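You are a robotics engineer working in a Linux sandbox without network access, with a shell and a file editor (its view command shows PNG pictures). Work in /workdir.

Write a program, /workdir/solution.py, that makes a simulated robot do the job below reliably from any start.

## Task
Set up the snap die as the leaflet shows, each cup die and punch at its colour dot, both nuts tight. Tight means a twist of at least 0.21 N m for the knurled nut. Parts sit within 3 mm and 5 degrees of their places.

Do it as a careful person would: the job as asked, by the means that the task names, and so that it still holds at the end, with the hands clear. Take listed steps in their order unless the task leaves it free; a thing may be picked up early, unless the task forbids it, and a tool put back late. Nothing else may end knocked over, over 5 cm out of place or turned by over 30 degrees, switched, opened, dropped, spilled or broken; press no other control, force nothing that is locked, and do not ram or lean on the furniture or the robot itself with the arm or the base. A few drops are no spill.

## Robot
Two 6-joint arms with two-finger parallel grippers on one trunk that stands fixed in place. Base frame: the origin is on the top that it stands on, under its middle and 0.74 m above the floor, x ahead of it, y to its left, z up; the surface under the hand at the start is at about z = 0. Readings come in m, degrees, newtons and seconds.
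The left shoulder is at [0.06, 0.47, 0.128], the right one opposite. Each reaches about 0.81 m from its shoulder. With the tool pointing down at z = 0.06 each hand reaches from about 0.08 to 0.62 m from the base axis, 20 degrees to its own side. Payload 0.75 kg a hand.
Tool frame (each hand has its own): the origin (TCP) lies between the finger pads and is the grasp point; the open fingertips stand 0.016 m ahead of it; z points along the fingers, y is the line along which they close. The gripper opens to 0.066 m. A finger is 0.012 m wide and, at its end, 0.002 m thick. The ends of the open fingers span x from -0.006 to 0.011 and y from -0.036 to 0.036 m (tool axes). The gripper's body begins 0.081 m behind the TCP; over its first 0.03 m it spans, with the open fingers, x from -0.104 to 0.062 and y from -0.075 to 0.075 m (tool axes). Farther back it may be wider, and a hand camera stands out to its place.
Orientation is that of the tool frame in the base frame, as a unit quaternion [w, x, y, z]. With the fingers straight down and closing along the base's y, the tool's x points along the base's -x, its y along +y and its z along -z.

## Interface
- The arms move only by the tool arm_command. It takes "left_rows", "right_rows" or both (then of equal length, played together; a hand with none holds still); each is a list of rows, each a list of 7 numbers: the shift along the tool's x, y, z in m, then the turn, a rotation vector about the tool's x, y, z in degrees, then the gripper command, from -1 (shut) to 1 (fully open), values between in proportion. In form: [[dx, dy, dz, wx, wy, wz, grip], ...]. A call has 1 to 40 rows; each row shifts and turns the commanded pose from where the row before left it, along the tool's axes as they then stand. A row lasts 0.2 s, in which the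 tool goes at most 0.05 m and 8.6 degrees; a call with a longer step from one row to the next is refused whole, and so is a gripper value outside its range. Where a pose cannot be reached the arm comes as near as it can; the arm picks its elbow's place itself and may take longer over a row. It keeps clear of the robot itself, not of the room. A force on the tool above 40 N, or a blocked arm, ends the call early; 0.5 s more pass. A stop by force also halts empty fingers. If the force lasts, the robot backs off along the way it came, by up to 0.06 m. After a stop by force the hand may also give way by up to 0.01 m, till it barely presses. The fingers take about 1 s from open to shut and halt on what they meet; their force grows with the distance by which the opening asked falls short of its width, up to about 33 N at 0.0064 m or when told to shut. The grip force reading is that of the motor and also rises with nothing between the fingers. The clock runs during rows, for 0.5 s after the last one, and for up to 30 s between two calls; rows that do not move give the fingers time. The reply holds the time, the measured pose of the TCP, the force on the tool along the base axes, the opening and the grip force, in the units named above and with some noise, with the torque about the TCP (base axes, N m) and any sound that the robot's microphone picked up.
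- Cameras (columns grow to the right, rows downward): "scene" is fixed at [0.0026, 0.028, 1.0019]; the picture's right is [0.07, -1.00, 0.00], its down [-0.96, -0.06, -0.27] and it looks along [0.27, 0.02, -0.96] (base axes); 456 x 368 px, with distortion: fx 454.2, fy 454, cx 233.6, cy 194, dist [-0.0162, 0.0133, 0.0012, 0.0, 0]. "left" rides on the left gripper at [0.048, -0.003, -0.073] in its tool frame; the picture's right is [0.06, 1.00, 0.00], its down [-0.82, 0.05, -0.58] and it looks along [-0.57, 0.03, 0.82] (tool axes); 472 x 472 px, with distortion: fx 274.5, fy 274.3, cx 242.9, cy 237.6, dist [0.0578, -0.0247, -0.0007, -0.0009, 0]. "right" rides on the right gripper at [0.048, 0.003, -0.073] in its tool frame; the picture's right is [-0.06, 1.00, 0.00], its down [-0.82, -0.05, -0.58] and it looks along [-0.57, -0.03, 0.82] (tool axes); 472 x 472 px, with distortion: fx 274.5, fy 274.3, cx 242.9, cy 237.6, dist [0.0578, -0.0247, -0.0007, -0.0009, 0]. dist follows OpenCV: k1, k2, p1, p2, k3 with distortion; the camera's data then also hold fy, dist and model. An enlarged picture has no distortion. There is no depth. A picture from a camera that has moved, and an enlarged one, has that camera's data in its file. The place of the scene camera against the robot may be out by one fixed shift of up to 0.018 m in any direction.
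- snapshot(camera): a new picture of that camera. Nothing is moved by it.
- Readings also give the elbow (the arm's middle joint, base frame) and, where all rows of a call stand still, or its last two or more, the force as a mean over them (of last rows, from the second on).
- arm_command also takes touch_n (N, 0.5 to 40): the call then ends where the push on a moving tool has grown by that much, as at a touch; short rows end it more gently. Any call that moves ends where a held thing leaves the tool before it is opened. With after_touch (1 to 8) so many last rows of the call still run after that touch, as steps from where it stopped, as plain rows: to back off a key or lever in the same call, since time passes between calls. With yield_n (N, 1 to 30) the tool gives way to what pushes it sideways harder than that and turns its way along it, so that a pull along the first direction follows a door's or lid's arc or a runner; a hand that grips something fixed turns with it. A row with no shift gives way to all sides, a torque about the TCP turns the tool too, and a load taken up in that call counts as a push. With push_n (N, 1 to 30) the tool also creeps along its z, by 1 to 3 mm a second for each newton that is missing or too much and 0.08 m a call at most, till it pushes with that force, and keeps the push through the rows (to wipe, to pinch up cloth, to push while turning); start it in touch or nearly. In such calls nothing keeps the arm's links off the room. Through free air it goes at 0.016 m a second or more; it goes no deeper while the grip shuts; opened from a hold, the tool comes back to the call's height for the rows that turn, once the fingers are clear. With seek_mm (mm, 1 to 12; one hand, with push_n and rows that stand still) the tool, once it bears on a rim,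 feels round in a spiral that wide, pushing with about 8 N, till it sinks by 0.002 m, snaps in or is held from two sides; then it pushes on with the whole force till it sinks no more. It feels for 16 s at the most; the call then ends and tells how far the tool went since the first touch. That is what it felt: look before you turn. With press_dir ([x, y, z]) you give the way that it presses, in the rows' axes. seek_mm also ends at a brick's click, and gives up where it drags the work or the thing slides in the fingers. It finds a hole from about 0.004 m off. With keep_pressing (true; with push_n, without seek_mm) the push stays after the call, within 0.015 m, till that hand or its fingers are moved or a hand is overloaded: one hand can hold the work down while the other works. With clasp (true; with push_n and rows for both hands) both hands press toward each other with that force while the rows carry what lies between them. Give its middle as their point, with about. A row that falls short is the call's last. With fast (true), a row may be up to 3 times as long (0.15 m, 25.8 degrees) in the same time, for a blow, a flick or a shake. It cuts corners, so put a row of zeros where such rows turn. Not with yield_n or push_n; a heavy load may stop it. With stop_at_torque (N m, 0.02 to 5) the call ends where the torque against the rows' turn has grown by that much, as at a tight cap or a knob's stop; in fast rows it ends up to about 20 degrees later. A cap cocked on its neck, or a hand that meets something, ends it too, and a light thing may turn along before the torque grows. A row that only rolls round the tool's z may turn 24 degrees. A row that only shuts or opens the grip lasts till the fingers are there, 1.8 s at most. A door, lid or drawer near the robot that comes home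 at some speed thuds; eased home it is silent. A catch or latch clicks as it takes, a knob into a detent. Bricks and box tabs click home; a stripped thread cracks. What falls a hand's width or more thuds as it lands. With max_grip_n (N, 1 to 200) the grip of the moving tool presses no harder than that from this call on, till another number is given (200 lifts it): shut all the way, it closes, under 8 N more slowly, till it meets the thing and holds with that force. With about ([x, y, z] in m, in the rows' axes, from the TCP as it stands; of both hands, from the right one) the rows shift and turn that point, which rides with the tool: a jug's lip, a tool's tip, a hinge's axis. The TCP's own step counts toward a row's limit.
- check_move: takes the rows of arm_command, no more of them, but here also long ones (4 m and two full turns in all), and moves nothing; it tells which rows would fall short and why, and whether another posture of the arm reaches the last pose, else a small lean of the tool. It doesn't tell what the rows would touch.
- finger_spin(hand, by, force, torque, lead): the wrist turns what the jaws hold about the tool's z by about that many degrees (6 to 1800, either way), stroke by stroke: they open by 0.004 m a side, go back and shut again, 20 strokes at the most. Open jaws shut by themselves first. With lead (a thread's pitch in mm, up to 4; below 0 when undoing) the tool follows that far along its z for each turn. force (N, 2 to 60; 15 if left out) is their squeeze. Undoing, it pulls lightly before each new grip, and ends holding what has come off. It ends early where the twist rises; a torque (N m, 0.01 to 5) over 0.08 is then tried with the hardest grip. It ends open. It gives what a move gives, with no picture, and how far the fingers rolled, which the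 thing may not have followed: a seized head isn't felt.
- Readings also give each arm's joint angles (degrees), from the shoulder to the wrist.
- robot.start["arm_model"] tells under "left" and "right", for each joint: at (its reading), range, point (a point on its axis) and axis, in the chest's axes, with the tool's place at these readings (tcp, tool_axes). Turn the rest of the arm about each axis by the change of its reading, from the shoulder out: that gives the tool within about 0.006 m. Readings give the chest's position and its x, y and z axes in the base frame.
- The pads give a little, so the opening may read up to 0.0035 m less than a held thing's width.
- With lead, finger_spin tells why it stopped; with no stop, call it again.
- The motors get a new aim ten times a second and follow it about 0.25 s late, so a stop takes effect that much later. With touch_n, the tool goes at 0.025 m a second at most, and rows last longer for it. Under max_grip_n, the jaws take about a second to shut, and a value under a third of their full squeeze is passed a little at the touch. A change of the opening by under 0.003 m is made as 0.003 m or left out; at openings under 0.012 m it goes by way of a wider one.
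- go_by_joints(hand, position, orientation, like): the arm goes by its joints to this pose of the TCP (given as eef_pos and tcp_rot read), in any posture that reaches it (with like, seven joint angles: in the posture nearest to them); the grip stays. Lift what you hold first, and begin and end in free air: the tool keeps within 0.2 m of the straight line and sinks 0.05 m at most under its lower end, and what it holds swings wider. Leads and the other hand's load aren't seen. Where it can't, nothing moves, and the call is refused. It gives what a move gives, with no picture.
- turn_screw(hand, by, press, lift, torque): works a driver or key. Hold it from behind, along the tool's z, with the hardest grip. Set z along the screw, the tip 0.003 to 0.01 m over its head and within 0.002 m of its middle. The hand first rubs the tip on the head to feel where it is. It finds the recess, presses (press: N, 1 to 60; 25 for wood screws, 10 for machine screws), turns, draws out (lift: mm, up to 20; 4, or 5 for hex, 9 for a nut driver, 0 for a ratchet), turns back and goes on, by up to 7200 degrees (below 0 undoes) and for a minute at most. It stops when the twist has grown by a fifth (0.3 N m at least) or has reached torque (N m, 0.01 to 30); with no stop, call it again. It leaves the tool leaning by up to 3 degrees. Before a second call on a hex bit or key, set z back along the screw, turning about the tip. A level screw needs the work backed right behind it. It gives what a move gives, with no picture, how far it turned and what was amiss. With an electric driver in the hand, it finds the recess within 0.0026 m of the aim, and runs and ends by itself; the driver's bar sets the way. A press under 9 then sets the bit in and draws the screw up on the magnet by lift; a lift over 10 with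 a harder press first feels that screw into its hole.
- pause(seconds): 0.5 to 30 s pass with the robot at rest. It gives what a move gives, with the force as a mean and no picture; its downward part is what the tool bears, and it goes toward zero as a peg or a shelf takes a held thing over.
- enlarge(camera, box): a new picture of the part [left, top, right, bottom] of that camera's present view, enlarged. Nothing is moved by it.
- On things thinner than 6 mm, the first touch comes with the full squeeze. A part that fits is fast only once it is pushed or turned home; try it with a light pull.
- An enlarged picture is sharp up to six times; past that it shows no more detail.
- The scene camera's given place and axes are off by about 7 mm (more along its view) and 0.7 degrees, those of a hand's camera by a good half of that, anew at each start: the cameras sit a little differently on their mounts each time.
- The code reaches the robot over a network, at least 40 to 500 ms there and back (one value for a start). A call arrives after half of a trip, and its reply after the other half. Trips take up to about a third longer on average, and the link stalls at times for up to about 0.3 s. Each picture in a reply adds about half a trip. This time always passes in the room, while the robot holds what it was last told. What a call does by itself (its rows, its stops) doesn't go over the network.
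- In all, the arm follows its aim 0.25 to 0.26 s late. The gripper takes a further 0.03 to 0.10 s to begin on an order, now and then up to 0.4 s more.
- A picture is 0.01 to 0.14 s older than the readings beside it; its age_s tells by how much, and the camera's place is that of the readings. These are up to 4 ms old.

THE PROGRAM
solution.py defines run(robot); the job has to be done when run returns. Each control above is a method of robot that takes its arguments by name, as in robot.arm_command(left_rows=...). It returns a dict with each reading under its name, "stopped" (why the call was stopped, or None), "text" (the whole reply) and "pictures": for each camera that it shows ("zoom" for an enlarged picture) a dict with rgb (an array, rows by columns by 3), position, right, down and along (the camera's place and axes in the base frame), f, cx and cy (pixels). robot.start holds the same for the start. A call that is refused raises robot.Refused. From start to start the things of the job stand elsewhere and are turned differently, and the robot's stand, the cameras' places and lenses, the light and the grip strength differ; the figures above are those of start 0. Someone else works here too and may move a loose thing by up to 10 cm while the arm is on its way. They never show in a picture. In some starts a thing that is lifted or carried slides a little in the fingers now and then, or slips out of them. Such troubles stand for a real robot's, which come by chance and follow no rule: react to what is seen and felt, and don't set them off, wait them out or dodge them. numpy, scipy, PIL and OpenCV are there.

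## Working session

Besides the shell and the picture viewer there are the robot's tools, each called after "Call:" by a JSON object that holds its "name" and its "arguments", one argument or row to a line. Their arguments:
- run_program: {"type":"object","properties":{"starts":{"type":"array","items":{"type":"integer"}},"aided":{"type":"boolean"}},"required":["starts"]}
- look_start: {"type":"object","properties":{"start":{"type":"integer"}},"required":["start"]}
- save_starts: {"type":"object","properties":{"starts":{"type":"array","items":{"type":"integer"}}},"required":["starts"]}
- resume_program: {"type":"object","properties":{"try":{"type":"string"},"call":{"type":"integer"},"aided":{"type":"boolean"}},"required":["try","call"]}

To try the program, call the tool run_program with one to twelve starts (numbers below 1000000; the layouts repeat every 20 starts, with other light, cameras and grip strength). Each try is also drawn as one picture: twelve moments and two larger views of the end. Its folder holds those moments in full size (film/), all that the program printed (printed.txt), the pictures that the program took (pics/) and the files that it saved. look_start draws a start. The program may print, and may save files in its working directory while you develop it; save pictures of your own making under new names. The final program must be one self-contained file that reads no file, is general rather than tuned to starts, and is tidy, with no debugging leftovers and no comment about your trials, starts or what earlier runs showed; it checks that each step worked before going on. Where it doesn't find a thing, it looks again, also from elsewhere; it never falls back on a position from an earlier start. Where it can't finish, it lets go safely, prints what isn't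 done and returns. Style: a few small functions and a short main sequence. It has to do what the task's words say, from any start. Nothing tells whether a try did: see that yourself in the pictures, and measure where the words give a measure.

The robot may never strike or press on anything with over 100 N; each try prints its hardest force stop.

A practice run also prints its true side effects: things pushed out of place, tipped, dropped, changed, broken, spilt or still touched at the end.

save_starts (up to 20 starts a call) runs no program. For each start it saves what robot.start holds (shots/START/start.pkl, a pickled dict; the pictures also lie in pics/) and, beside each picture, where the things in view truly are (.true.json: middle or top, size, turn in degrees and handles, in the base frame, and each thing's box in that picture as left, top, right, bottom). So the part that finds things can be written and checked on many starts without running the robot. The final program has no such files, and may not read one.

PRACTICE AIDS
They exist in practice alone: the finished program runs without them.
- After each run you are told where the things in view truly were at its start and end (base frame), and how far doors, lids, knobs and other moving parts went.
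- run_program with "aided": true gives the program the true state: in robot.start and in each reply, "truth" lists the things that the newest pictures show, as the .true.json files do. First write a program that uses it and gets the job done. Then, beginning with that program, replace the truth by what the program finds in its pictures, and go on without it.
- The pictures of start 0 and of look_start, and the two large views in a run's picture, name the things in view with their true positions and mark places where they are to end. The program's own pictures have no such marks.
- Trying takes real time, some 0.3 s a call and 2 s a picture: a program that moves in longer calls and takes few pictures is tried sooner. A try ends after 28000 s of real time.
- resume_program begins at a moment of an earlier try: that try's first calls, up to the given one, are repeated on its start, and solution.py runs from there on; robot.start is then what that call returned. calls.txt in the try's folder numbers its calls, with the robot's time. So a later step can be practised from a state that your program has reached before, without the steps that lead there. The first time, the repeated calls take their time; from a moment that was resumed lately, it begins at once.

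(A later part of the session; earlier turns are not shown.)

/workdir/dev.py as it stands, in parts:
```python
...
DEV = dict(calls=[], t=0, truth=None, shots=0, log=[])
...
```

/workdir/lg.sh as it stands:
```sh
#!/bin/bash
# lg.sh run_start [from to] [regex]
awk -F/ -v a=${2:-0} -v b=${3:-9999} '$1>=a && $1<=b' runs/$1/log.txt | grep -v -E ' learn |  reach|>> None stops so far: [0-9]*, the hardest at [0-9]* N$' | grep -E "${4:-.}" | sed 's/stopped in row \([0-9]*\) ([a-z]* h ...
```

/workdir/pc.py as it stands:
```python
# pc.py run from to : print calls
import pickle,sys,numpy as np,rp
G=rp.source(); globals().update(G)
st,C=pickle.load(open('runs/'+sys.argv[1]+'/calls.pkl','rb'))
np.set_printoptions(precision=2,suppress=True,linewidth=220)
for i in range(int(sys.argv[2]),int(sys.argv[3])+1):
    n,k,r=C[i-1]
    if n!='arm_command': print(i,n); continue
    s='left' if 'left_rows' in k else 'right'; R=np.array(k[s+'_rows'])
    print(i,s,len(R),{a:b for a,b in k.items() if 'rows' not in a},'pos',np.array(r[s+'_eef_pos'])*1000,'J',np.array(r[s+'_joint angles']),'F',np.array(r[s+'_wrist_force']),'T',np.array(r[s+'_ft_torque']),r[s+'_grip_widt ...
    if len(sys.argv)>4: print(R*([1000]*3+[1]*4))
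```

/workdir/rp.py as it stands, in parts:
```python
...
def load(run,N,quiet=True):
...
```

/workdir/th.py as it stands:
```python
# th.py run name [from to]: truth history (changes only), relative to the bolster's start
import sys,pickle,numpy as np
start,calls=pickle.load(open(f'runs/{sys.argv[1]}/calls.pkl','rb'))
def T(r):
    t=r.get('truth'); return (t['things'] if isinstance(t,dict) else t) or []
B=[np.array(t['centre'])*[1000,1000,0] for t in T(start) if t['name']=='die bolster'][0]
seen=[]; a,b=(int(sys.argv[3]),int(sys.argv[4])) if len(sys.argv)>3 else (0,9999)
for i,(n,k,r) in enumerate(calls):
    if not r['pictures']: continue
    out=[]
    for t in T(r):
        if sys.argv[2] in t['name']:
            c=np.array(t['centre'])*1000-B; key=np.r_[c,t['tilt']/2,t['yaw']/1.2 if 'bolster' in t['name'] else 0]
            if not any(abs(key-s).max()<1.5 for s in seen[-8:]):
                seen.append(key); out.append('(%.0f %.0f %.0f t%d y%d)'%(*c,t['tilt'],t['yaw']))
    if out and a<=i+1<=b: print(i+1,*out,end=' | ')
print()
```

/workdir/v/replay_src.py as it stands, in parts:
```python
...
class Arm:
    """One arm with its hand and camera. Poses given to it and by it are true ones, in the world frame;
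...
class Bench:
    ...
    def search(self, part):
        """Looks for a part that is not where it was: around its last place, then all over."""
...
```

```bash
cd /workdir && python pc.py 023_start56 592 604 | cut -c1-200; python - <<'E'
import pickle,numpy as np
for run,a,b in (('028_start102',365,372),('023_start56',596,602)):
    st,C=pickle.load(open('/workdir/runs/'+run+'/calls.pkl','rb'))
    for i in range(a,b):
        r=C[i-1][2]; T=r['truth']; T=T['things'] if isinstance(T,dict) else T
        print(i,r.get('time_s'),[(t['name'][:6],*np.round(np.array(t['centre'])*1000).astype(int).tolist(),t['yaw'],t['tilt']) for t in T if t['name'] in('die bolster','knurled nut','punch plate','snap punch') and t['centre'][2]>.05], r['text'])
E
```

```text
592 left 1 {} pos [302.7  39.  117.1] J [ 59.2  28.5   0.   70.5   3.7  80.3 -19.7] F [0.4 0.2 0.5] T [0.02 0.03 0.  ] 0.0428 
593 left 9 {} pos [295.4  35.8 125.5] J [ 59.7  26.1   0.   73.    4.6  77.6 -18.1] F [ 0.6 -1.5  5.6] T [ 0.21 -0.05  0.03] 0.0427 
594 left 9 {} pos [299.7  37.9 121.1] J [ 59.2  27.2   0.   72.    4.5  78.7 -19.1] F [-1.   0.1  0.7] T [-0.01  0.    0.05] 0.0428 
595 left 9 {} pos [301.   36.4 118.1] J [ 59.1  27.9   0.   71.3   4.5  78.9 -19.3] F [-0.6  0.9  0.9] T [ 0.01 -0.03  0.01] 0.0428 
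596 left 9 {} pos [302.8  37.1 118.1] J [ 58.9  27.9   0.   71.4   4.5  78.7 -19.5] F [-0.4 -1.   2. ] T [ 0.1   0.05 -0.06] 0.0428 
597 left 1 {} pos [302.7  37.9 117.9] J [ 59.   27.9   0.   71.4   4.2  79.  -19.4] F [ 2.3 -2.8  0.1] T [ 0.07  0.09 -0.03] 0.0428 
598 left 1 {} pos [303.2  37.9 118.1] J [ 58.9  27.9   0.   71.4   4.3  78.9 -19.5] F [ 2.4 -2.5 -0.4] T [ 0.12  0.05 -0.02] 0.0268 
599 left 1 {} pos [303.2  37.7 118. ] J [ 58.9  27.8   0.   71.4   4.3  78.8 -21.8] F [ 2.2 -2.6  0.5] T [-0.03  0.01  0.12] 0.0267 
600 left 1 {} pos [303.2  37.7 118. ] J [ 58.9  27.8   0.   71.4   4.4  78.8 -24.7] F [ 2.4 -2.3 -0.3] T [0.11 0.1  0.14] 0.0267 
601 left 1 {} pos [303.2  37.7 118. ] J [ 58.9  27.8   0.   71.5   4.4  78.8 -27.6] F [ 1.9 -2.3  0. ] T [0.04 0.05 0.2 ] 0.0267 
602 left 1 {} pos [303.1  37.8 118. ] J [ 58.9  27.8   0.   71.5   4.4  78.8 -30.2] F [ 2.2  0.  -1.1] T [-0.11  0.06  0.25] 0.0268 
603 left 1 {} pos [303.2  37.9 118.1] J [ 58.9  27.8   0.   71.5   4.4  78.8 -33.1] F [ 0.9 -0.6  0.5] T [-0.09 -0.08  0.25] 0.0268 
604 left 1 {} pos [303.2  38.1 118.1] J [ 58.9  27.8   0.   71.5   4.3  78.9 -35.9] F [-0.2 -0.9 -0.2] T [0.   0.11 0.31] 0.0268 
365 872.2 [('snap p', 307, 40, 79, 85.0, 0), ('snap p', 306, 5, 79, -167.0, 0), ('snap p', 307, -28, 79, -64.0, 0), ('punch ', 307, 6, 84, 90.0, 0), ('knurle', 307, 90, 99, 82.0, 0), ('die bo', 315, 5, 57, -90.0, 0)] 
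366 873.8 [('snap p', 307, 40, 79, 85.0, 0), ('snap p', 306, 6, 79, -167.0, 0), ('snap p', 307, -28, 79, -64.0, 0), ('punch ', 307, 6, 84, 90.0, 0), ('knurle', 307, 90, 99, 80.0, 0), ('die bo', 315, 5, 57, -90.0, 0)] 
367 874.7 [('snap p', 307, 40, 79, 85.0, 0), ('snap p', 306, 6, 79, -167.0, 0), ('snap p', 307, -28, 79, -64.0, 0), ('punch ', 307, 6, 84, 90.0, 0), ('knurle', 307, 90, 99, 78.0, 0), ('die bo', 315, 5, 57, -90.0, 0)] 
368 875.6 [('snap p', 307, 40, 79, 85.0, 0), ('snap p', 306, 6, 79, -167.0, 0), ('snap p', 307, -28, 79, -64.0, 0), ('punch ', 307, 6, 84, 90.0, 0), ('knurle', 307, 90, 99, 75.0, 0), ('die bo', 315, 5, 57, -90.0, 0)] 
369 876.8 [('snap p', 307, 39, 79, 84.0, 0), ('snap p', 306, 6, 79, -159.0, 0), ('snap p', 306, -29, 79, -65.0, 0), ('punch ', 307, 5, 84, 90.0, 0), ('knurle', 307, 90, 99, 69.0, 0), ('die bo', 314, 5, 57, -90.0, 0)] 
370 877.6 [('snap p', 307, 39, 79, 84.0, 0), ('snap p', 306, 6, 79, -159.0, 0), ('snap p', 306, -29, 79, -65.0, 0), ('punch ', 307, 5, 84, 90.0, 0), ('knurle', 307, 90, 99, 67.0, 0), ('die bo', 314, 5, 57, -90.0, 0)] 
371 878.5 [('snap p', 307, 39, 79, 84.0, 0), ('snap p', 306, 6, 79, -159.0, 0), ('snap p', 306, -29, 79, -65.0, 0), ('punch ', 307, 5, 84, 90.0, 0), ('knurle', 307, 90, 99, 64.0, 0), ('die bo', 314, 5, 57, -90.0, 0)] 
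596 1699.0 [('snap p', 306, -12, 79, -91.0, 0), ('snap p', 306, -46, 79, -41.0, 0), ('snap p', 306, -79, 79, -40.0, 0), ('punch ', 306, -45, 84, -90.0, 0), ('knurle', 307, 40, 99, 27.0, 0), ('die bo', 315, -45, 57, -90.0, 0)] 
597 1700.3 [('snap p', 306, -12, 79, -91.0, 0), ('snap p', 306, -46, 79, -41.0, 0), ('snap p', 306, -79, 79, -40.0, 0), ('punch ', 306, -45, 84, -90.0, 0), ('knurle', 307, 40, 99, 27.0, 0), ('die bo', 315, -45, 57, -90.0, 0)] 
598 1701.8 [('snap p', 306, -12, 79, -91.0, 0), ('snap p', 306, -46, 79, -41.0, 0), ('snap p', 306, -79, 79, -40.0, 0), ('punch ', 306, -45, 84, -90.0, 0), ('knurle', 307, 40, 99, 27.0, 0), ('die bo', 315, -45, 57, -90.0, 0)] 
599 1702.9 [('snap p', 306, -12, 79, -98.0, 0), ('snap p', 306, -46, 79, -35.0, 0), ('snap p', 306, -80, 79, -79.0, 0), ('punch ', 306, -46, 84, -90.0, 0), ('knurle', 307, 39, 99, 23.0, 0), ('die bo', 314, -46, 57, -90.0, 0)] 
600 1704.1 [('snap p', 306, -12, 79, -98.0, 0), ('snap p', 306, -46, 79, -35.0, 0), ('snap p', 306, -80, 79, -79.0, 0), ('punch ', 306, -46, 84, -90.0, 0), ('knurle', 307, 39, 99, 21.0, 0), ('die bo', 314, -46, 57, -90.0, 0)] 
601 1705.2 [('snap p', 306, -12, 79, -98.0, 0), ('snap p', 306, -46, 79, -35.0, 0), ('snap p', 306, -80, 79, -79.0, 0), ('punch ', 306, -46, 84, -90.0, 0), ('knurle', 307, 39, 99, 18.0, 0), ('die bo', 314, -46, 57, -90.0, 0)] 
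```

```bash
cd /workdir && cat > t41.py <<'E'
import sys,glob,pickle,numpy as np,re,collections
def T(r):
    t=r.get('truth'); return (t['things'] if isinstance(t,dict) else t) or []
N=collections.Counter(); J=collections.defaultdict(list)
for d in sorted(glob.glob('runs/02[2-8]_*')):
    try: start,calls=pickle.load(open(d+'/calls.pkl','rb'))
    except Exception: continue
    if not T(start): continue
    log=[(int(l.split('/')[0]),l.strip()) for l in open(d+'/log.txt') if re.match(r'\d+/',l) and ' == nut' in l]
    if not log: continue
    last={}
    for i,(n,k,r) in enumerate(calls):
        if i<log[0][0] or n!='arm_command': continue
        ch=[]
        for t in T(r):
            if t['name'] in('cup die','snap punch') and abs(t['centre'][0]-.307)<.004:
                key=(t['name'],round(t['centre'][1]*1000/17))
                if key in last: ch.append(abs((t['yaw']-last[key]+180)%360-180))
                last[key]=t['yaw']
        s='left' if 'left_rows' in k else 'right'; R=np.array(k[s+'_rows'])
        kind='twist' if len(R)==1 and R[0,5]==3 else 'stroke' if 'stop_at_torque' in k else 'shut' if len(R)==1 and not R[0,:6].any() and R[0,6]==-1 else 'open' if len(R)==1 and not R[0,:6].any() else 'other'
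        N[kind]+=1
        if ch and max(ch)>=2: J[kind].append((d[5:],i+1,int(max(ch)),r[s+'_grip_width'],r[s+'_ft_torque'][2]))
for k in N: print(k,N[k],len(J[k]),J[k][:25])
E
python t41.py
```

```text
other 4095 3 [('027_start100', 477, 22, 0.0427, 0.0), ('027_start100', 478, 57, 0.0427, 0.01), ('027_start100', 482, 9, 0.0428, -0.01)]
shut 860 0 []
open 948 1 [('027_start100', 481, 178, 0.0428, 0.0)]
stroke 655 1 [('027_start100', 480, 117, 0.027, -0.33)]
twist 618 4 [('023_start56', 599, 68, 0.0267, 0.12), ('027_start100', 494, 37, 0.0269, 0.27), ('028_start102', 369, 37, 0.0268, 0.19), ('028_start102', 370, 2, 0.0268, 0.3)]
```

```bash
cd /workdir && W=160 ./lg.sh 028_start111 158 175 | grep -v -E " die "; W=160 ./lg.sh 028_start103 100 140 'guide|inspect|TROUB|move'; W=160 ./lg.sh 028_start103 0 50 'guide'; W=160 ./lg.sh 027_start88 0 200 'guide|inspect|TROUB|move' | tail -12; python th.py 028_start111 guide; python th.py 028_start103 guide;  python th.py 027_start88 guide
```

```text
158/444 lower True [-8.0 -0.2 19.1] [-1.0 1.5 -3.6]
162/449 seated 0.69 0.82 [-0.2 -0.2 -0.5 -0.1 -0.2 0] E(0 0.1 0.3) t0:0
162/449 == edge guide [-83.4 -198.3 16.1]
166/481 ways [27.9 81.6 93.9]
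166/481 inspect 1.00 0.94 E(1.5 -0.5 -1.7) t99:0
166/481 TROUBLE there is no way to take it and bring it to its place
166/481 == edge guide [-83.5 -198.5 14.3]
168/515 ways [46.4 84.6 80.9]
168/515 inspect 0.87 0.81 E(2.2 1.8 -2.8) t101:0
168/515 TROUBLE there is no way to take it and bring it to its place
168/515 == edge guide [-82.8 -196.2 13.2]
170/548 ways [46.9 85.1 81.3]
170/548 inspect 0.87 0.81 E(2.5 1.9 -2.8) t101:0
170/548 TROUBLE there is no way to take it and bring it to its place
170/548 == edge guide [-82.5 -196.1 13.2]
172/581 ways [44.7 82.6 81.4]
172/581 inspect 0.87 0.81 E(2.1 0.2 -2.5) t101:0
172/581 TROUBLE there is no way to take it and bring it to its place
172/581 == edge guide [-82.9 -197.8 13.5]
174/614 ways [45.0 82.9 80.1]
174/614 inspect 0.86 0.80 E(2.6 1.8 -3.1) t101:0
174/614 TROUBLE there is no way to take it and bring it to its place
174/614 == edge guide [-82.4 -196.2 12.9]
100/270 == edge guide [-118.4 59.4 16.2]
104/284 inspect 0.82 0.75 E(1.3 -1.4 -4.1) t2:0
104/284 TROUBLE there is no way to take it and bring it to its place
104/284 == edge guide [-116.7 58.6 11.9]
107/302 inspect 1.00 0.94 E(-0.2 -0.9 -2.8) t2:0
107/302 move right True 0.07 [-115.6 59.3 26.0] [0 0 -1.0] [27.8 3.2 53.7] [0 0 -1.0]
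134/364 inspect 0.80 0.74 E(1.4 0.7 -0.3) t0:0
134/364 move left True 0.09 [139.5 371.8 47.1] [-0.1 0 -1.0] [-7.7 83.9 71.6] [-0.1 0 -1.0]
42/116 find edge guide 0.87 E(-0.4 -0.6 0.2) t6:0
148/453 == edge guide [-145.5 -12.8 6.8]
150/485 inspect 1.00 0.94 E(0.5 0 -0.2) t90:90
150/485 TROUBLE there is no way to take it and bring it to its place
150/485 == edge guide [-145.5 -13.0 6.8]
152/518 inspect 1.03 0.97 E(0.4 0.4 -0.2) t90:90
152/518 move right False 17.01 [-145.4 -5.3 18.7] [0.4 0 -0.9] [-92.6 -111.7 71.4] [-0.9 0 -0.4]
165/569 == edge guide [-101.1 -104.7 61.4]
168/598 inspect 1.11 1.05 E(-0.1 0.8 -0.2) t90:90
168/598 move right False 7.38 [-104.9 -102.7 72.9] [0 0 -1.0] [-97.5 -103.2 73.0] [0 0 -1.0]
180/644 == edge guide [-100.1 -106.6 59.8]
183/675 inspect 0.83 0.77 E(-0.4 2.1 0.2) t90:90
183/675 move right True 4.81 [-93.8 -112.1 71.5] [-0.9 0 -0.4] [27.9 -7.0 53.5] [0.4 0 -0.9]
3 (-85 -198 16 t0 y-99) | 
3 (-118 60 16 t0 y176) | 117 (27 1 67 t3 y-90) | 119 (28 0 55 t1 y-89) | 121 (28 -1 59 t2 y-90) | 130 (29 0 38 t0 y-90) | 
3 (-146 -13 7 t90 y-88) | 161 (-103 -105 87 t90 y-162) | 168 (-103 -106 61 t90 y18) | 183 (-101 -107 61 t90 y18) | 193 (28 -2 68 t179 y90) | 195 (28 0 56 t180 y90) | 198 (28 0 69 t180 y90) | 207 (29 0 38 t180 y90) | 
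```

```bash
cd /workdir && ls runs/028_start111/own | sed -n '22,200p' | tr '\n' ' ' | cut -c1-900; python - <<'E'
import cv2,numpy as np
a=[cv2.imread(f'/workdir/runs/028_start111/{n}') for n in ('own/0166_right.png','s0166_inspect.jpg','s0168_inspect.jpg')]
a[0]=a[0][::-1,::-1]
cv2.imwrite('/workdir/v/a.png',np.hstack([cv2.resize(x,(472,472)) for x in a]))
E
```

```text
0047_left.png 0049_left.png 0051_left.png 0054_left.png 0063_left.png 0071_right.png 0073_right.png 0079_right.png 0081_right.png 0086_right.png 0090_left.png 0092_left.png 0098_left.png 0102_left.png 0105_left.png 0110_left.png 0113_left.png 0116_left.png 0118_left.png 0123_left.png 0128_left.png 0131_left.png 0133_left.png 0139_left.png 0141_left.png 0144_left.png 0148_left.png 0150_left.png 0155_left.png 0162_left.png 0166_right.png 0168_right.png 0170_right.png 0172_right.png 0174_right.png 0176_right.png 0178_right.png 0180_right.png 0182_right.png 0184_right.png 0186_right.png 0188_right.png 
```

View /workdir/v/a.png

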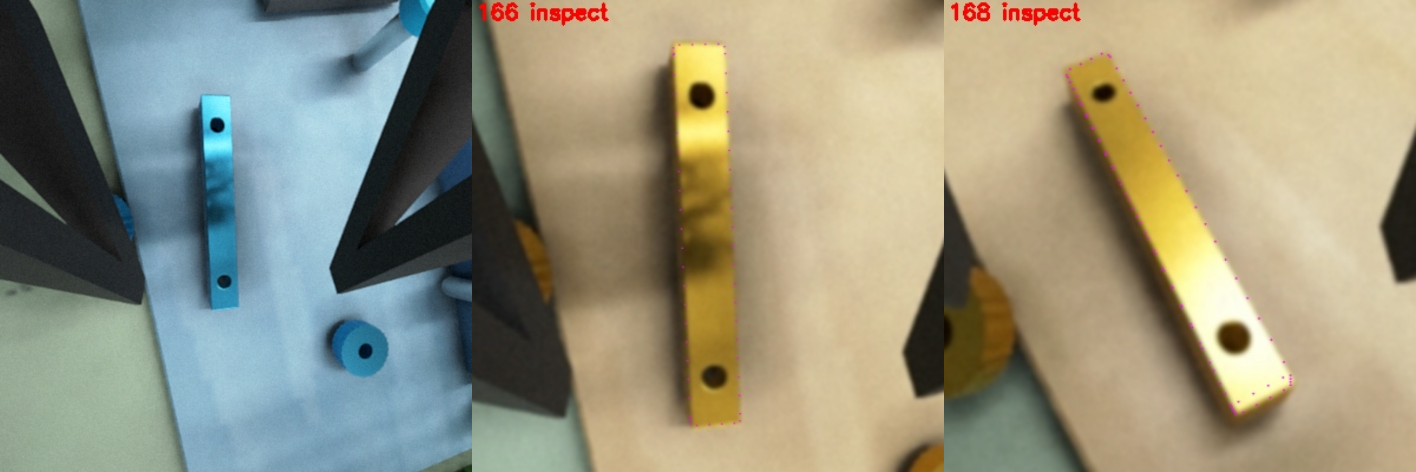

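```bash
cd /workdir && W=170 ./lg.sh 028_start128 0 999 | grep -v -E " die [0-9]|ways" | awk '/== edge guide/{p=1} p' | head -60; python th.py 028_start128 guide
```

```text
135/394 == edge guide [-148.5 -14.9 2.3]
139/428 inspect 0.79 0.73 E(0.8 -0.1 -0.2) t90:90
139/428 TROUBLE there is no way to take it and bring it to its place
139/428 == edge guide [-145.2 -13.1 6.8]
141/461 inspect 0.43 0.37 E(-0.1 13.2 0) t90:90
143/465 inspect 1.00 0.84 E(-2.5 2.5 6.1) t97:90
143/465 move left False 12.72 [-147.2 -1.6 24.3] [0.5 0.1 -0.8] [-100.5 127.7 73.7] [-0.8 0 -0.6]
146/501 track 0.76 E(1.7 1.5 6.6) t97:90
148/505 grasp [-0.8 0.5 -1.8 -0.1 0.3 0.2]
150/508 lifted 13.60 [0.3 7.5 15.6]
153/518 inhand 0.69 21.84 [-2.5 -0.2 4.3 0.4 -4.7 0.5]
155/523   >> row7: the held thing left the tool row7: the held thing left the tool
155/523 TROUBLE it slipped out of the fingers
162/542 find edge guide 0.98 E(0.1 0.2 -2.1) t90:90
162/542 == edge guide [-104.9 58.2 13.9]
164/571 inspect 0.99 0.93 E(0.7 0.1 -0.3) t90:90
164/571 move left False 13.38 [-104.3 67.7 26.3] [0.6 0 -0.8] [-99.5 127.7 73.7] [-0.8 0 -0.6]
166/596 track 0.95 E(0.5 0 0) t90:90
170/605 grasp [0.4 -0.1 -1.6 -0.1 0 -0.4]
172/608 lifted 13.60 [0.3 -7.5 15.7]
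174/617 inhand 0.76 22.09 [0.7 0.2 0.1 -0.1 0.6 0.2]
176/622 lower True [-106.5 120.8 62.1] [3.2 -2.4 1.8]
178/624 == edge guide [-99.5 120.8 62.0]
181/656 inspect 0.85 0.79 E(4.0 2.9 -0.7) t90:90
181/656 move left True 5.05 [-105.5 123.7 70.7] [-0.9 0 -0.4] [28.5 7.8 52.3] [0.4 0 -0.9]
183/682 track 0.92 E(3.8 3.0 0.1) t90:90
185/687 grasp [0.7 -0.8 -2.6 0 0.1 -0.2]
186/688 grasp [0.7 -1.2 0.3 -0.1 0.1 -0.3]
188/690 lifted 13.60 [8.1 0 6.7]
190/697 inhand 0.43 8.18 [0.6 0.1 1.1 0.1 1.7 -0.2]
190/697 lineup [1.1 -0.6 -7.1 1.3 0 -0.3] E(0.3 15.0 -2.9) t179:1
195/708 inhand 0.48 14.86 [-0.4 -0.1 0.4 1.1 3.3 -0.1]
195/708 lineup [0.2 0.5 -6.0 2.0 1.2 0.2] E(0.4 16.1 -2.0) t178:1
200/718 inhand 0.39 6.39 [-0.2 0.1 -0.4 0.1 3.7 0]
200/718 lineup [-1.3 1.3 -6.0 1.0 -0.7 0] E(0.8 15.4 -1.8) t179:2
205/729 inhand 0.40 5.23 [-2.1 0 -4.4 0.1 9.8 0.5]
205/729 lineup [4.5 -0.1 -2.9 6.2 -0.2 1.1] E(1.1 17.1 -2.3) t174:9
211/743 lower False [30.4 -0.7 48.4] [-5.9 2.6 23.6]
215/749 seated 0.09 0.00 [-0.3 0 -1.5 -0.2 -0.2 -0.3] E(-22.2 19.0 21.8) t0:180
218/762 seated 0.02 0.00 [-0.1 0 1.3 0 -0.1 0] E(-22.1 18.8 22.2) t0:180
221/774 seated 0.22 0.04 [0.1 0 0.7 -0.2 0.1 0.6] E(-22.1 19.0 21.8) t0:180
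223/778 seated 0.11 0.00 [-0.4 -0.3 -0.9 0.3 -0.3 -0.4] E(-21.7 18.4 21.4) t0:180
223/778 TROUBLE it does not sit right
229/796 find edge guide 0.40 E(0.5 1.3 0.1) t20:180
229/796 == edge guide [51.5 -17.7 16.1]
232/818 inspect 0.72 0.66 E(3.9 0.8 -3.2) t21:180
232/818 TROUBLE there is no way to take it and bring it to its place
232/818 == edge guide [54.9 -18.2 12.8]
234/838 inspect 0.79 0.73 E(4.4 1.5 -4.1) t20:180
234/838 TROUBLE there is no way to take it and bring it to its place
234/838 == edge guide [55.4 -17.5 11.9]
236/857 inspect 0.80 0.74 E(4.1 1.3 -3.9) t20:180
236/857 TROUBLE there is no way to take it and bring it to its place
236/857 == edge guide [55.1 -17.7 12.1]
238/876 inspect 0.79 0.73 E(4.3 1.3 -3.9) t20:180
238/876 TROUBLE there is no way to take it and bring it to its place
238/876 == edge guide [55.3 -17.7 12.1]
240/895 inspect 0.79 0.73 E(4.1 1.2 -3.8) t20:180
240/895 TROUBLE there is no way to take it and bring it to its place
240/895 == edge guide [55.1 -17.8 12.2]
3 (-146 -13 7 t90 y-88) | 153 (-100 113 84 t91 y94) | 158 (-105 58 16 t90 y87) | 174 (-100 122 83 t90 y-47) | 181 (-100 121 61 t90 y180) | 190 (27 -14 51 t1 y90) | 195 (28 -16 49 t1 y90) | 205 (23 -17 46 t9 y89) | 215 (51 -19 16 t180 y90) | 
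```

```bash
cd /workdir && W=170 ./lg.sh 028_start134 0 999 | grep -v -E " die [0-9]|ways" | awk '/== yellow cup/{p=1} p' | head -70; python th.py 028_start134 'cup die' 80 300
```

```text
102/269 == yellow cup die [-174.0 149.3 8.5]
106/291 inspect 0.76 0.70 E(-3.0 2.8 -0.1) t180:180
106/291 move right False 15.30 [-173.8 146.3 22.5] [-0.7 0 -0.7] [-87.9 -127.1 28.2] [0.7 0 -0.7]
108/304 track 0.81 E(-2.5 3.3 0) t180:180
111/311 grasp [1.2 0.7 -0.7 0.5 -0.1 -0.1]
113/314 lifted 18.30 [-6.2 0 3.0]
115/321 inhand 0.47 0.21 [-0.6 -0.1 0 0 2.0 0]
117/325 lower True [-91.9 -122.2 17.5] [0.3 2.9 1.3]
119/328 == yellow cup die [-79.8 -134.2 17.5]
122/345 inspect 0.11 0.05 E(6.0 -8.8 -0.4) t93:90
124/349 inspect 0.39 0.33 E(-1.7 -2.6 -0.6) t88:90
126/353 inspect 0.16 0.10 E(0.7 -3.2 -0.3) t87:90
126/353 find nut 0.65 E(-166.1 136.9 -7.3) t13:0
126/353 TROUBLE it is not where it was
126/353 == yellow cup die [-197.8 -81.0 12.1]
128/371 inspect 0.06 0.00 E(-116.9 38.7 -9.1) t90:90
130/375 inspect 0.06 0.00 E(-102.3 58.6 -9.2) t90:90
130/375 TROUBLE it is not where it was
130/375 == yellow cup die [-247.3 -82.2 9.5]
132/392 inspect 0.41 0.26 E(-163.3 48.5 -9.1) t90:90
134/396 inspect 0.46 0.40 E(-158.7 42.1 -9.4) t89:90
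136/403 inspect 0.46 0.40 E(-151.6 59.4 -9.4) t86:90
136/403 TROUBLE it is not where it was
142/422 == yellow cup die [-262.5 -118.2 12.8]
144/438 inspect 0.37 0.12 E(-163.4 29.1 -9.3) t89:90
146/443 inspect 0.38 0.27 E(-169.8 23.2 -9.3) t86:90
148/450 inspect 0.38 0.27 E(-186.9 -3.7 -9.4) t87:90
148/450 TROUBLE it is not where it was
148/450 == yellow cup die [-256.6 -102.6 8.9]
150/464 inspect 0.33 0.22 E(-181.9 8.3 -9.3) t89:90
152/468 inspect 0.40 0.25 E(-163.7 37.9 -9.4) t88:90
154/475 inspect 0.65 0.15 E(-146.1 70.7 -6.6) t105:90
154/475 move right False 10.87 [-238.2 -58.1 23.2] [0 -0.1 -1.0] [-100.0 -105.8 32.5] [-0.3 0 -1.0]
157/493 track 0.46 E(-155.8 76.6 -6.8) t104:90
159/497 grasp [-0.8 0.4 -12.4 -0.4 0 -0.2]
160/498 grasp [-0.7 1.7 -12.3 0.1 0 -0.1]
160/498 TROUBLE the fingers met something
160/498 == yellow cup die [-236.8 -55.1 11.0]
163/518 inspect 0.22 0.16 E(-150.0 64.3 -6.6) t106:90
165/522 inspect 0.31 0.25 E(-153.6 64.2 -6.8) t104:90
167/526 inspect 0.60 0.54 E(-149.2 63.4 -6.9) t103:90
167/526 move right False 10.81 [-238.3 -66.6 24.6] [-0.2 0.1 -1.0] [-96.5 -120.0 30.8] [0 0 -1.0]
169/540 track 0.23 E(-155.5 66.6 -6.8) t105:90
172/547 grasp [0 0.6 -12.3 -0.3 0.1 -0.2]
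173/548 grasp [-1.8 -1.6 -12.8 -0.9 0.1 -0.4]
173/548 TROUBLE the fingers met something
173/548 == yellow cup die [-238.3 -64.8 11.1]
176/566 inspect 0.68 0.62 E(-142.9 77.2 -6.6) t105:90
176/566 move right False 11.90 [-229.6 -51.6 25.5] [-0.4 0 -0.9] [-83.9 -131.1 33.1] [-0.6 0 -0.8]
180/590 track 0.41 E(-141.5 72.9 -6.6) t108:90
183/597 grasp [0.9 -2.1 -8.8 -0.3 -0.1 0.4]
184/599 grasp [0.6 -6.1 -9.0 -1.3 -0.2 1.2]
184/599 TROUBLE the fingers met something
184/599 == yellow cup die [-231.9 -51.0 11.2]
188/623 inspect 0.65 0.59 E(-143.2 83.4 -6.8) t104:90
188/623 move right False 11.52 [-229.4 -47.7 23.2] [0 0.1 -1.0] [-93.4 -120.0 30.9] [0.3 0 -1.0]
191/643 track 0.29 E(-148.0 84.3 -7.0) t103:90
193/647 grasp [-0.4 -1.2 -12.5 -0.5 0.1 -0.1]
194/648 grasp [-0.3 -3.0 -12.6 -0.9 0 -0.2]
194/648 TROUBLE the fingers met something
194/648 == yellow cup die [-232.3 -44.9 11.1]
197/668 inspect 0.59 0.53 E(-143.4 87.6 -7.4) t99:90
197/668 move right False 12.44 [-230.1 -43.3 23.1] [0 0.1 -1.0] [-94.9 -120.0 31.0] [0.1 0 -1.0]
200/689 track 0.17 E(-149.4 87.7 -7.6) t99:90
200/689 TROUBLE it is not under the hand
200/689 == yellow cup die [-232.7 -40.9 10.9]
203/712 inspect 0.45 0.39 E(-154.7 88.9 -7.5) t100:90
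205/717 inspect 0.51 0.45 E(-142.6 86.1 -7.6) t99:90
207/721 inspect 0.51 0.45 E(-141.5 87.0 -7.6) t99:90
207/721 TROUBLE it is not where it was
81 (-8 -34 33 t0 y-105) | 84 (-76 265 22 t0 y-115) (-174 149 13 t180 y44) | 93 (-9 35 63 t1 y174) | 96 (-9 34 49 t1 y175) | 102 (-8 34 33 t0 y175) | 115 (-87 -130 46 t90 y44) | 122 (-85 -130 19 t90 y45) | 
```

```bash
cd /workdir && ls runs/028_start134/ | grep -E 's01[12]' | tr '\n' ' '; python - <<'E'
import cv2,numpy as np,glob
d='/workdir/runs/028_start134/'
raw=[cv2.imread(glob.glob(d+f'own/{n:04d}_*')[0])[::-1,::-1,::-1] for n in (122,124,126)]
s=[cv2.resize(cv2.imread(d+f's{n:04d}_inspect.jpg'),(472,472)) for n in (122,124,126)]
cv2.imwrite('/workdir/v/a.png',np.vstack([np.hstack(raw),np.hstack(s)]))
E
```

```text
s0115_inhand.jpg s0122_inspect.jpg s0124_inspect.jpg s0126_inspect.jpg s0128_inspect.jpg 
```

View /workdir/v/a.png

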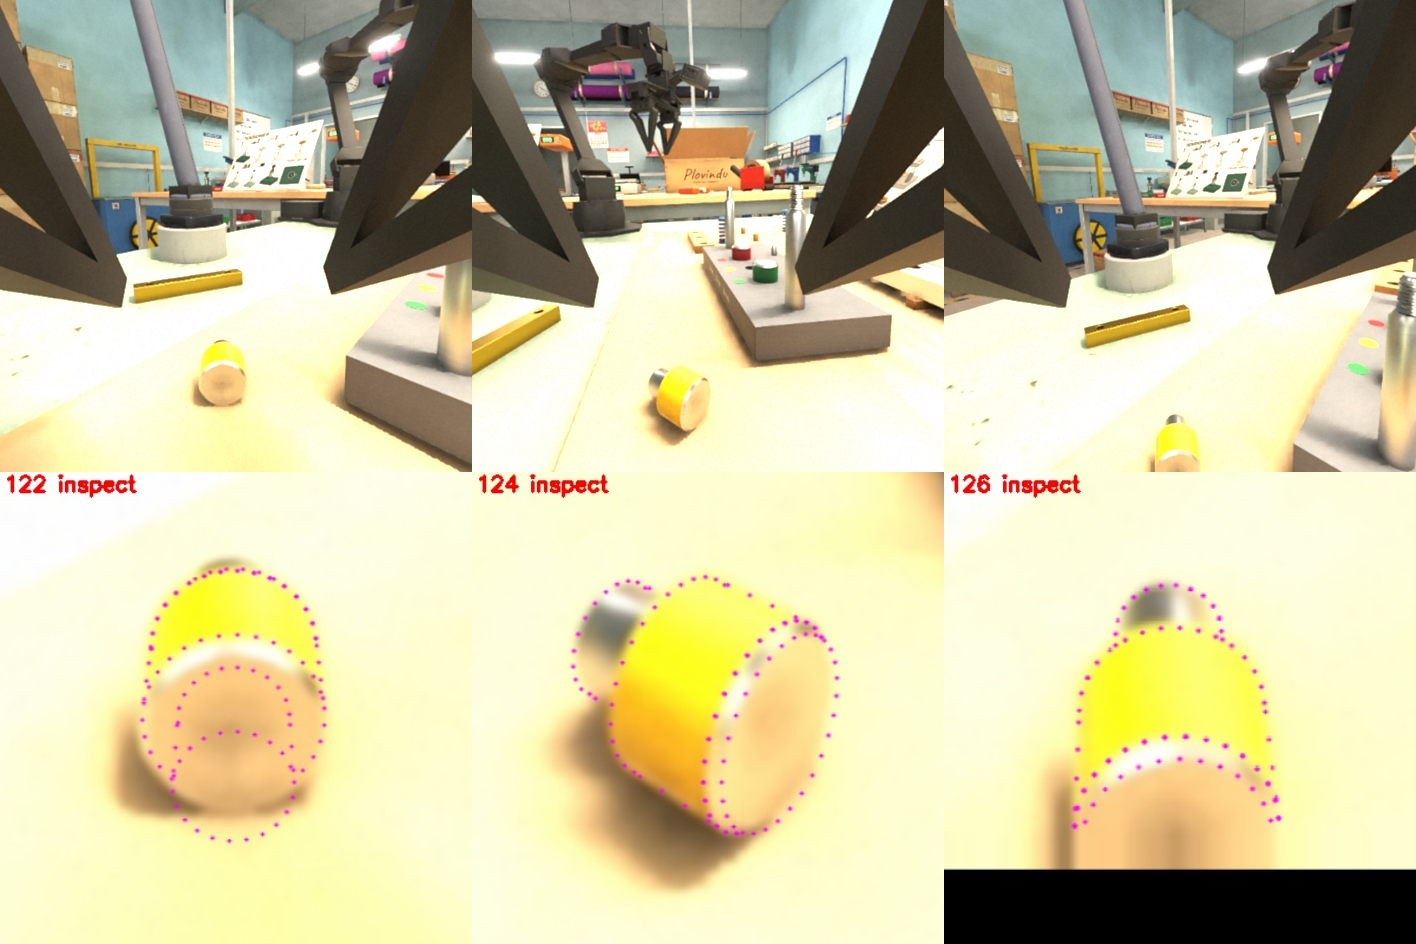

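```bash
cd /workdir && grep -E ' find ' runs/028_start134/log.txt | head -20 | cut -c1-100; python - <<'E'
import glob,re
# survey misses over runs
for d in sorted(glob.glob('/workdir/runs/02[678]_*')):
    L=[l for l in open(d+'/log.txt') if ' find ' in l]
    n0=L[0].split('/')[0]; L=[l for l in L if l.startswith(n0+'/')]
    names=[re.search(r'find (.*?) \d\.\d\d',l)[1] for l in L]
    want=['punch plate','edge guide','spring','spring','nut','nut']+[c+' '+k for c in('red','yellow','green') for k in('punch','cup die')]
    for n in names: want.remove(n)
    low=[l.split('find ')[1].strip() for l in L if float(re.search(r' (\d\.\d\d) ',l)[1])<.55]
    if want or low: print(d[-12:],want,low)
E
```

```text
42/114 find edge guide 0.82 E(-2.2 0.9 -4.4) t3:0
42/114 find spring 0.81 E(-0.5 0.5 -0.4) t0:0
42/114 find nut 0.73 E(-1.0 -0.7 -2.4) t1:0
42/114 find red punch 0.73 E(-1.4 1.7 -0.9) t5:0
42/114 find yellow cup die 0.71 E(0.1 0.4 -0.0) t179:180
42/114 find punch plate 0.70 E(0.5 0.1 -1.4) t1:0
42/114 find spring 0.69 E(1.6 0.1 -2.1) t3:0
42/114 find green cup die 0.66 E(-0.5 0.5 -0.6) t2:0
42/114 find red cup die 0.56 E(-1.0 -0.1 -0.6) t4:0
42/114 find yellow punch 0.40 E(1.6 -0.6 -2.1) t2:0
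42/114 find green punch 0.40 E(-3.8 -0.2 0.3) t5:0
126/353 find nut 0.65 E(-166.1 136.9 -7.3) t13:0
126/353 find yellow cup die 0.36 E(-109.3 51.8 -6.9) t90:90
130/375 find yellow cup die 0.43 E(-158.0 46.4 -9.7) t88:90
142/422 find yellow cup die 0.55 E(-181.7 13.6 -6.7) t83:90
148/450 find yellow cup die 0.36 E(-170.7 22.9 -10.4) t86:90
207/721 find yellow cup die 0.38 E(-160.8 73.3 -8.0) t98:90
/026_start70 [] ['yellow punch 0.54 E(-0.7 2.1 0.5) t1:0']
/026_start73 [] ['red cup die 0.54 E(1.1 0.9 8.6) t3:0']
/026_start79 [] ['green cup die 0.49 E(0.4 -0.1 -0.6) t5:0']
027_start100 [] ['red cup die 0.53 E(0.8 1.2 -0.4) t4:0']
/027_start80 [] ['red cup die 0.53 E(-0.7 -0.5 -0.9) t7:0']
/027_start98 [] ['red cup die 0.52 E(1.7 1.0 -1.9) t5:0']
028_start103 [] ['red cup die 0.51 E(-1.1 0.7 -0.9) t3:0']
028_start104 [] ['red cup die 0.54 E(-1.0 0.2 -0.9) t4:0']
028_start134 ['nut'] ['yellow punch 0.40 E(1.6 -0.6 -2.1) t2:0', 'green punch 0.40 E(-3.8 -0.2 0.3) t5:0']
```

```bash
cd /workdir && cp -r src src_028 && cat mkds.py | head -50; cat t32.py | head -40; ls -la *.pkl
```

```text
# mkds.py rn...: dataset of all snapshots with calibrated cameras and truths
import rp,sys,pickle,re,numpy as np
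for rn in sys.argv[1:]:
    G=rp.load('runs/'+rn,37); globals().update(G)
    for arm in bench.arms: arm.correction=np.eye(4)
    start=DEV['start']; B=np.array([t['centre'] for t in start['truth'] if t['name']=='die bolster'][0])*[1000,1000,0]
    tags={}
    for l in open('runs/'+rn+'/log.txt'):
        m=re.match(r'(\d+)/\d+ (inspect|track|inhand|seated|learn)',l)
        if m: tags[int(m[1])]=m[2]
    out=[]; lastr=start
    for i,(n,k,r) in enumerate(calls):
        if n!='snapshot': lastr=r; continue
        arm=bench.arms[k['camera']=='right']; arm.take_in(lastr)
        out.append(dict(i=i+1,tag=tags.get(i+1,'look'),side=arm.side,pic=r['pictures'][arm.side],tool=arm.pose(),mount=arm.mount,white=arm.white,opening=arm.opening,
            truth=[dict(name=t['name'],c=np.array(t['centre'])*1000-B,tilt=t['tilt'],yaw=t['yaw'],size=t['size']) for t in r['truth'] if 'tilt' in t]))
    pickle.dump(out,open('data/'+rn+'.pkl','wb')); print(rn,len(out))
# t32.py 'glob' : survey regression
import sys,rp,glob,numpy as np,time
def T(r):
    t=r.get('truth'); return (t['things'] if isinstance(t,dict) else t) or []
for d in sorted(glob.glob(sys.argv[1])):
    N=int([l for l in open(d+'/log.txt') if ' == ' in l or 'TROUBLE' in l][0].split('/')[0])
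    N=min(N,int([l for l in open(d+'/log.txt') if ' find ' in l][0].split('/')[0]))
    notes=[]; t0=time.time()
    src=rp.source
    def source(extra=''):
        G=src(extra); G['_notes']=notes; return G
    G=rp.load(d,N,quiet='collect'); b=G['bench']; B=G['DEV']['B']
    tr=[t for c in G['calls'][:N] for t in T(c[2])]
    out=[]
    sc={}
    for a in G['NOTES']:
        if a[0]=='find': sc.setdefault(a[1],[]).append(a[2])
    for p in b.loose:
        if p.pose is None: out.append('MISSING '+p.name); continue
        c=G['apply'](p.pose,(0,0,G['HT'][p.kind]/2)); e=min(np.linalg.norm(np.array(t['centre'])*1000-B-c) for t in tr if t['name']==G['NM'][p.kind])
        if e>9: out.append('OFF %s %.0f'%(p.name,e))
    print(d[5:],out,'green %s'%['%.2f'%sc.get(n,[0])[0] for n in ('green cup die','green punch')],'least %.2f'%min(min(v) for v in sc.values()),'%.0fs'%(time.time()-t0),flush=True)
-rw-r--r-- 1 agent agent       932 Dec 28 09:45 T5.pkl
-rw-r--r-- 1 agent agent   1461968 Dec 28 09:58 cal.pkl
-rw-r--r-- 1 agent agent 128495674 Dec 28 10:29 ds.pkl
-rw-r--r-- 1 agent agent   1008942 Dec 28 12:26 fr.pkl
-rw-r--r-- 1 agent agent    670938 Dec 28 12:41 hsv.pkl
-rw-r--r-- 1 agent agent     54992 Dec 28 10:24 truth.pkl
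```

```bash
cd /workdir && cat > mktr.py <<'E'
# mktr.py src run... : dataset of all track calls
import rp,sys,numpy as np,glob,os,pickle,zlib
HOOK='''
CASES=[]
_vo=Arm.view_of
def vo(s,p):
    v=_vo(s,p); v.pic={k:x for k,x in p.items() if k!='rgb'}; v.side=s.side; return v
Arm.view_of=vo
_track=track
import zlib
def track(view,part,slack):
    b=DEV['bench']
    CASES.append(dict(call=len(DEV['calls']),side=view.side,pic=view.pic,camera=view.camera,white=view.white,depth=zlib.compress(np.float16(view.free_depth).tobytes()),
      kind=part.kind,colour=part.colour,pose=part.pose,slack=slack,truth=DEV['truth'],B=DEV['B'],base=b.base,others=[(p.kind,p.colour,p.pose) for p in b.loose if p is not part and p.pose is not None],fitted=[(p.kind,p.colour,s) for p,s in b.fitted.items()]))
    return _track(view,part,slack)
'''
def source(extra=''):
    G={}
    s=''.join(open(f).read() for f in sorted(glob.glob('/workdir/%s/*.py'%sys.argv[1])))+open('/workdir/dev.py').read()+HOOK
    exec(compile(s,'x','exec'),G); return G
rp.source=source
for r in sys.argv[2:]:
    G=rp.load(r,9999); pickle.dump(G['CASES'],open('data/tr_'+r[5:]+'.pkl','wb')); print(r,len(G['CASES']),len(G['DEV']['calls']),len(G['calls']),flush=True)
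E
(OMP_NUM_THREADS=1 nohup python mktr.py src_028 runs/028_start{128,134,111,103,120,129,116,118,102,115,104,110} > o1 2>&1 &) ; (OMP_NUM_THREADS=1 nohup python mktr.py src_027 runs/027_start{88,108,114,82,95,80,85,89,91,96,98,100} > o2 2>&1 &); sleep 5; echo started
```

```text
started
```

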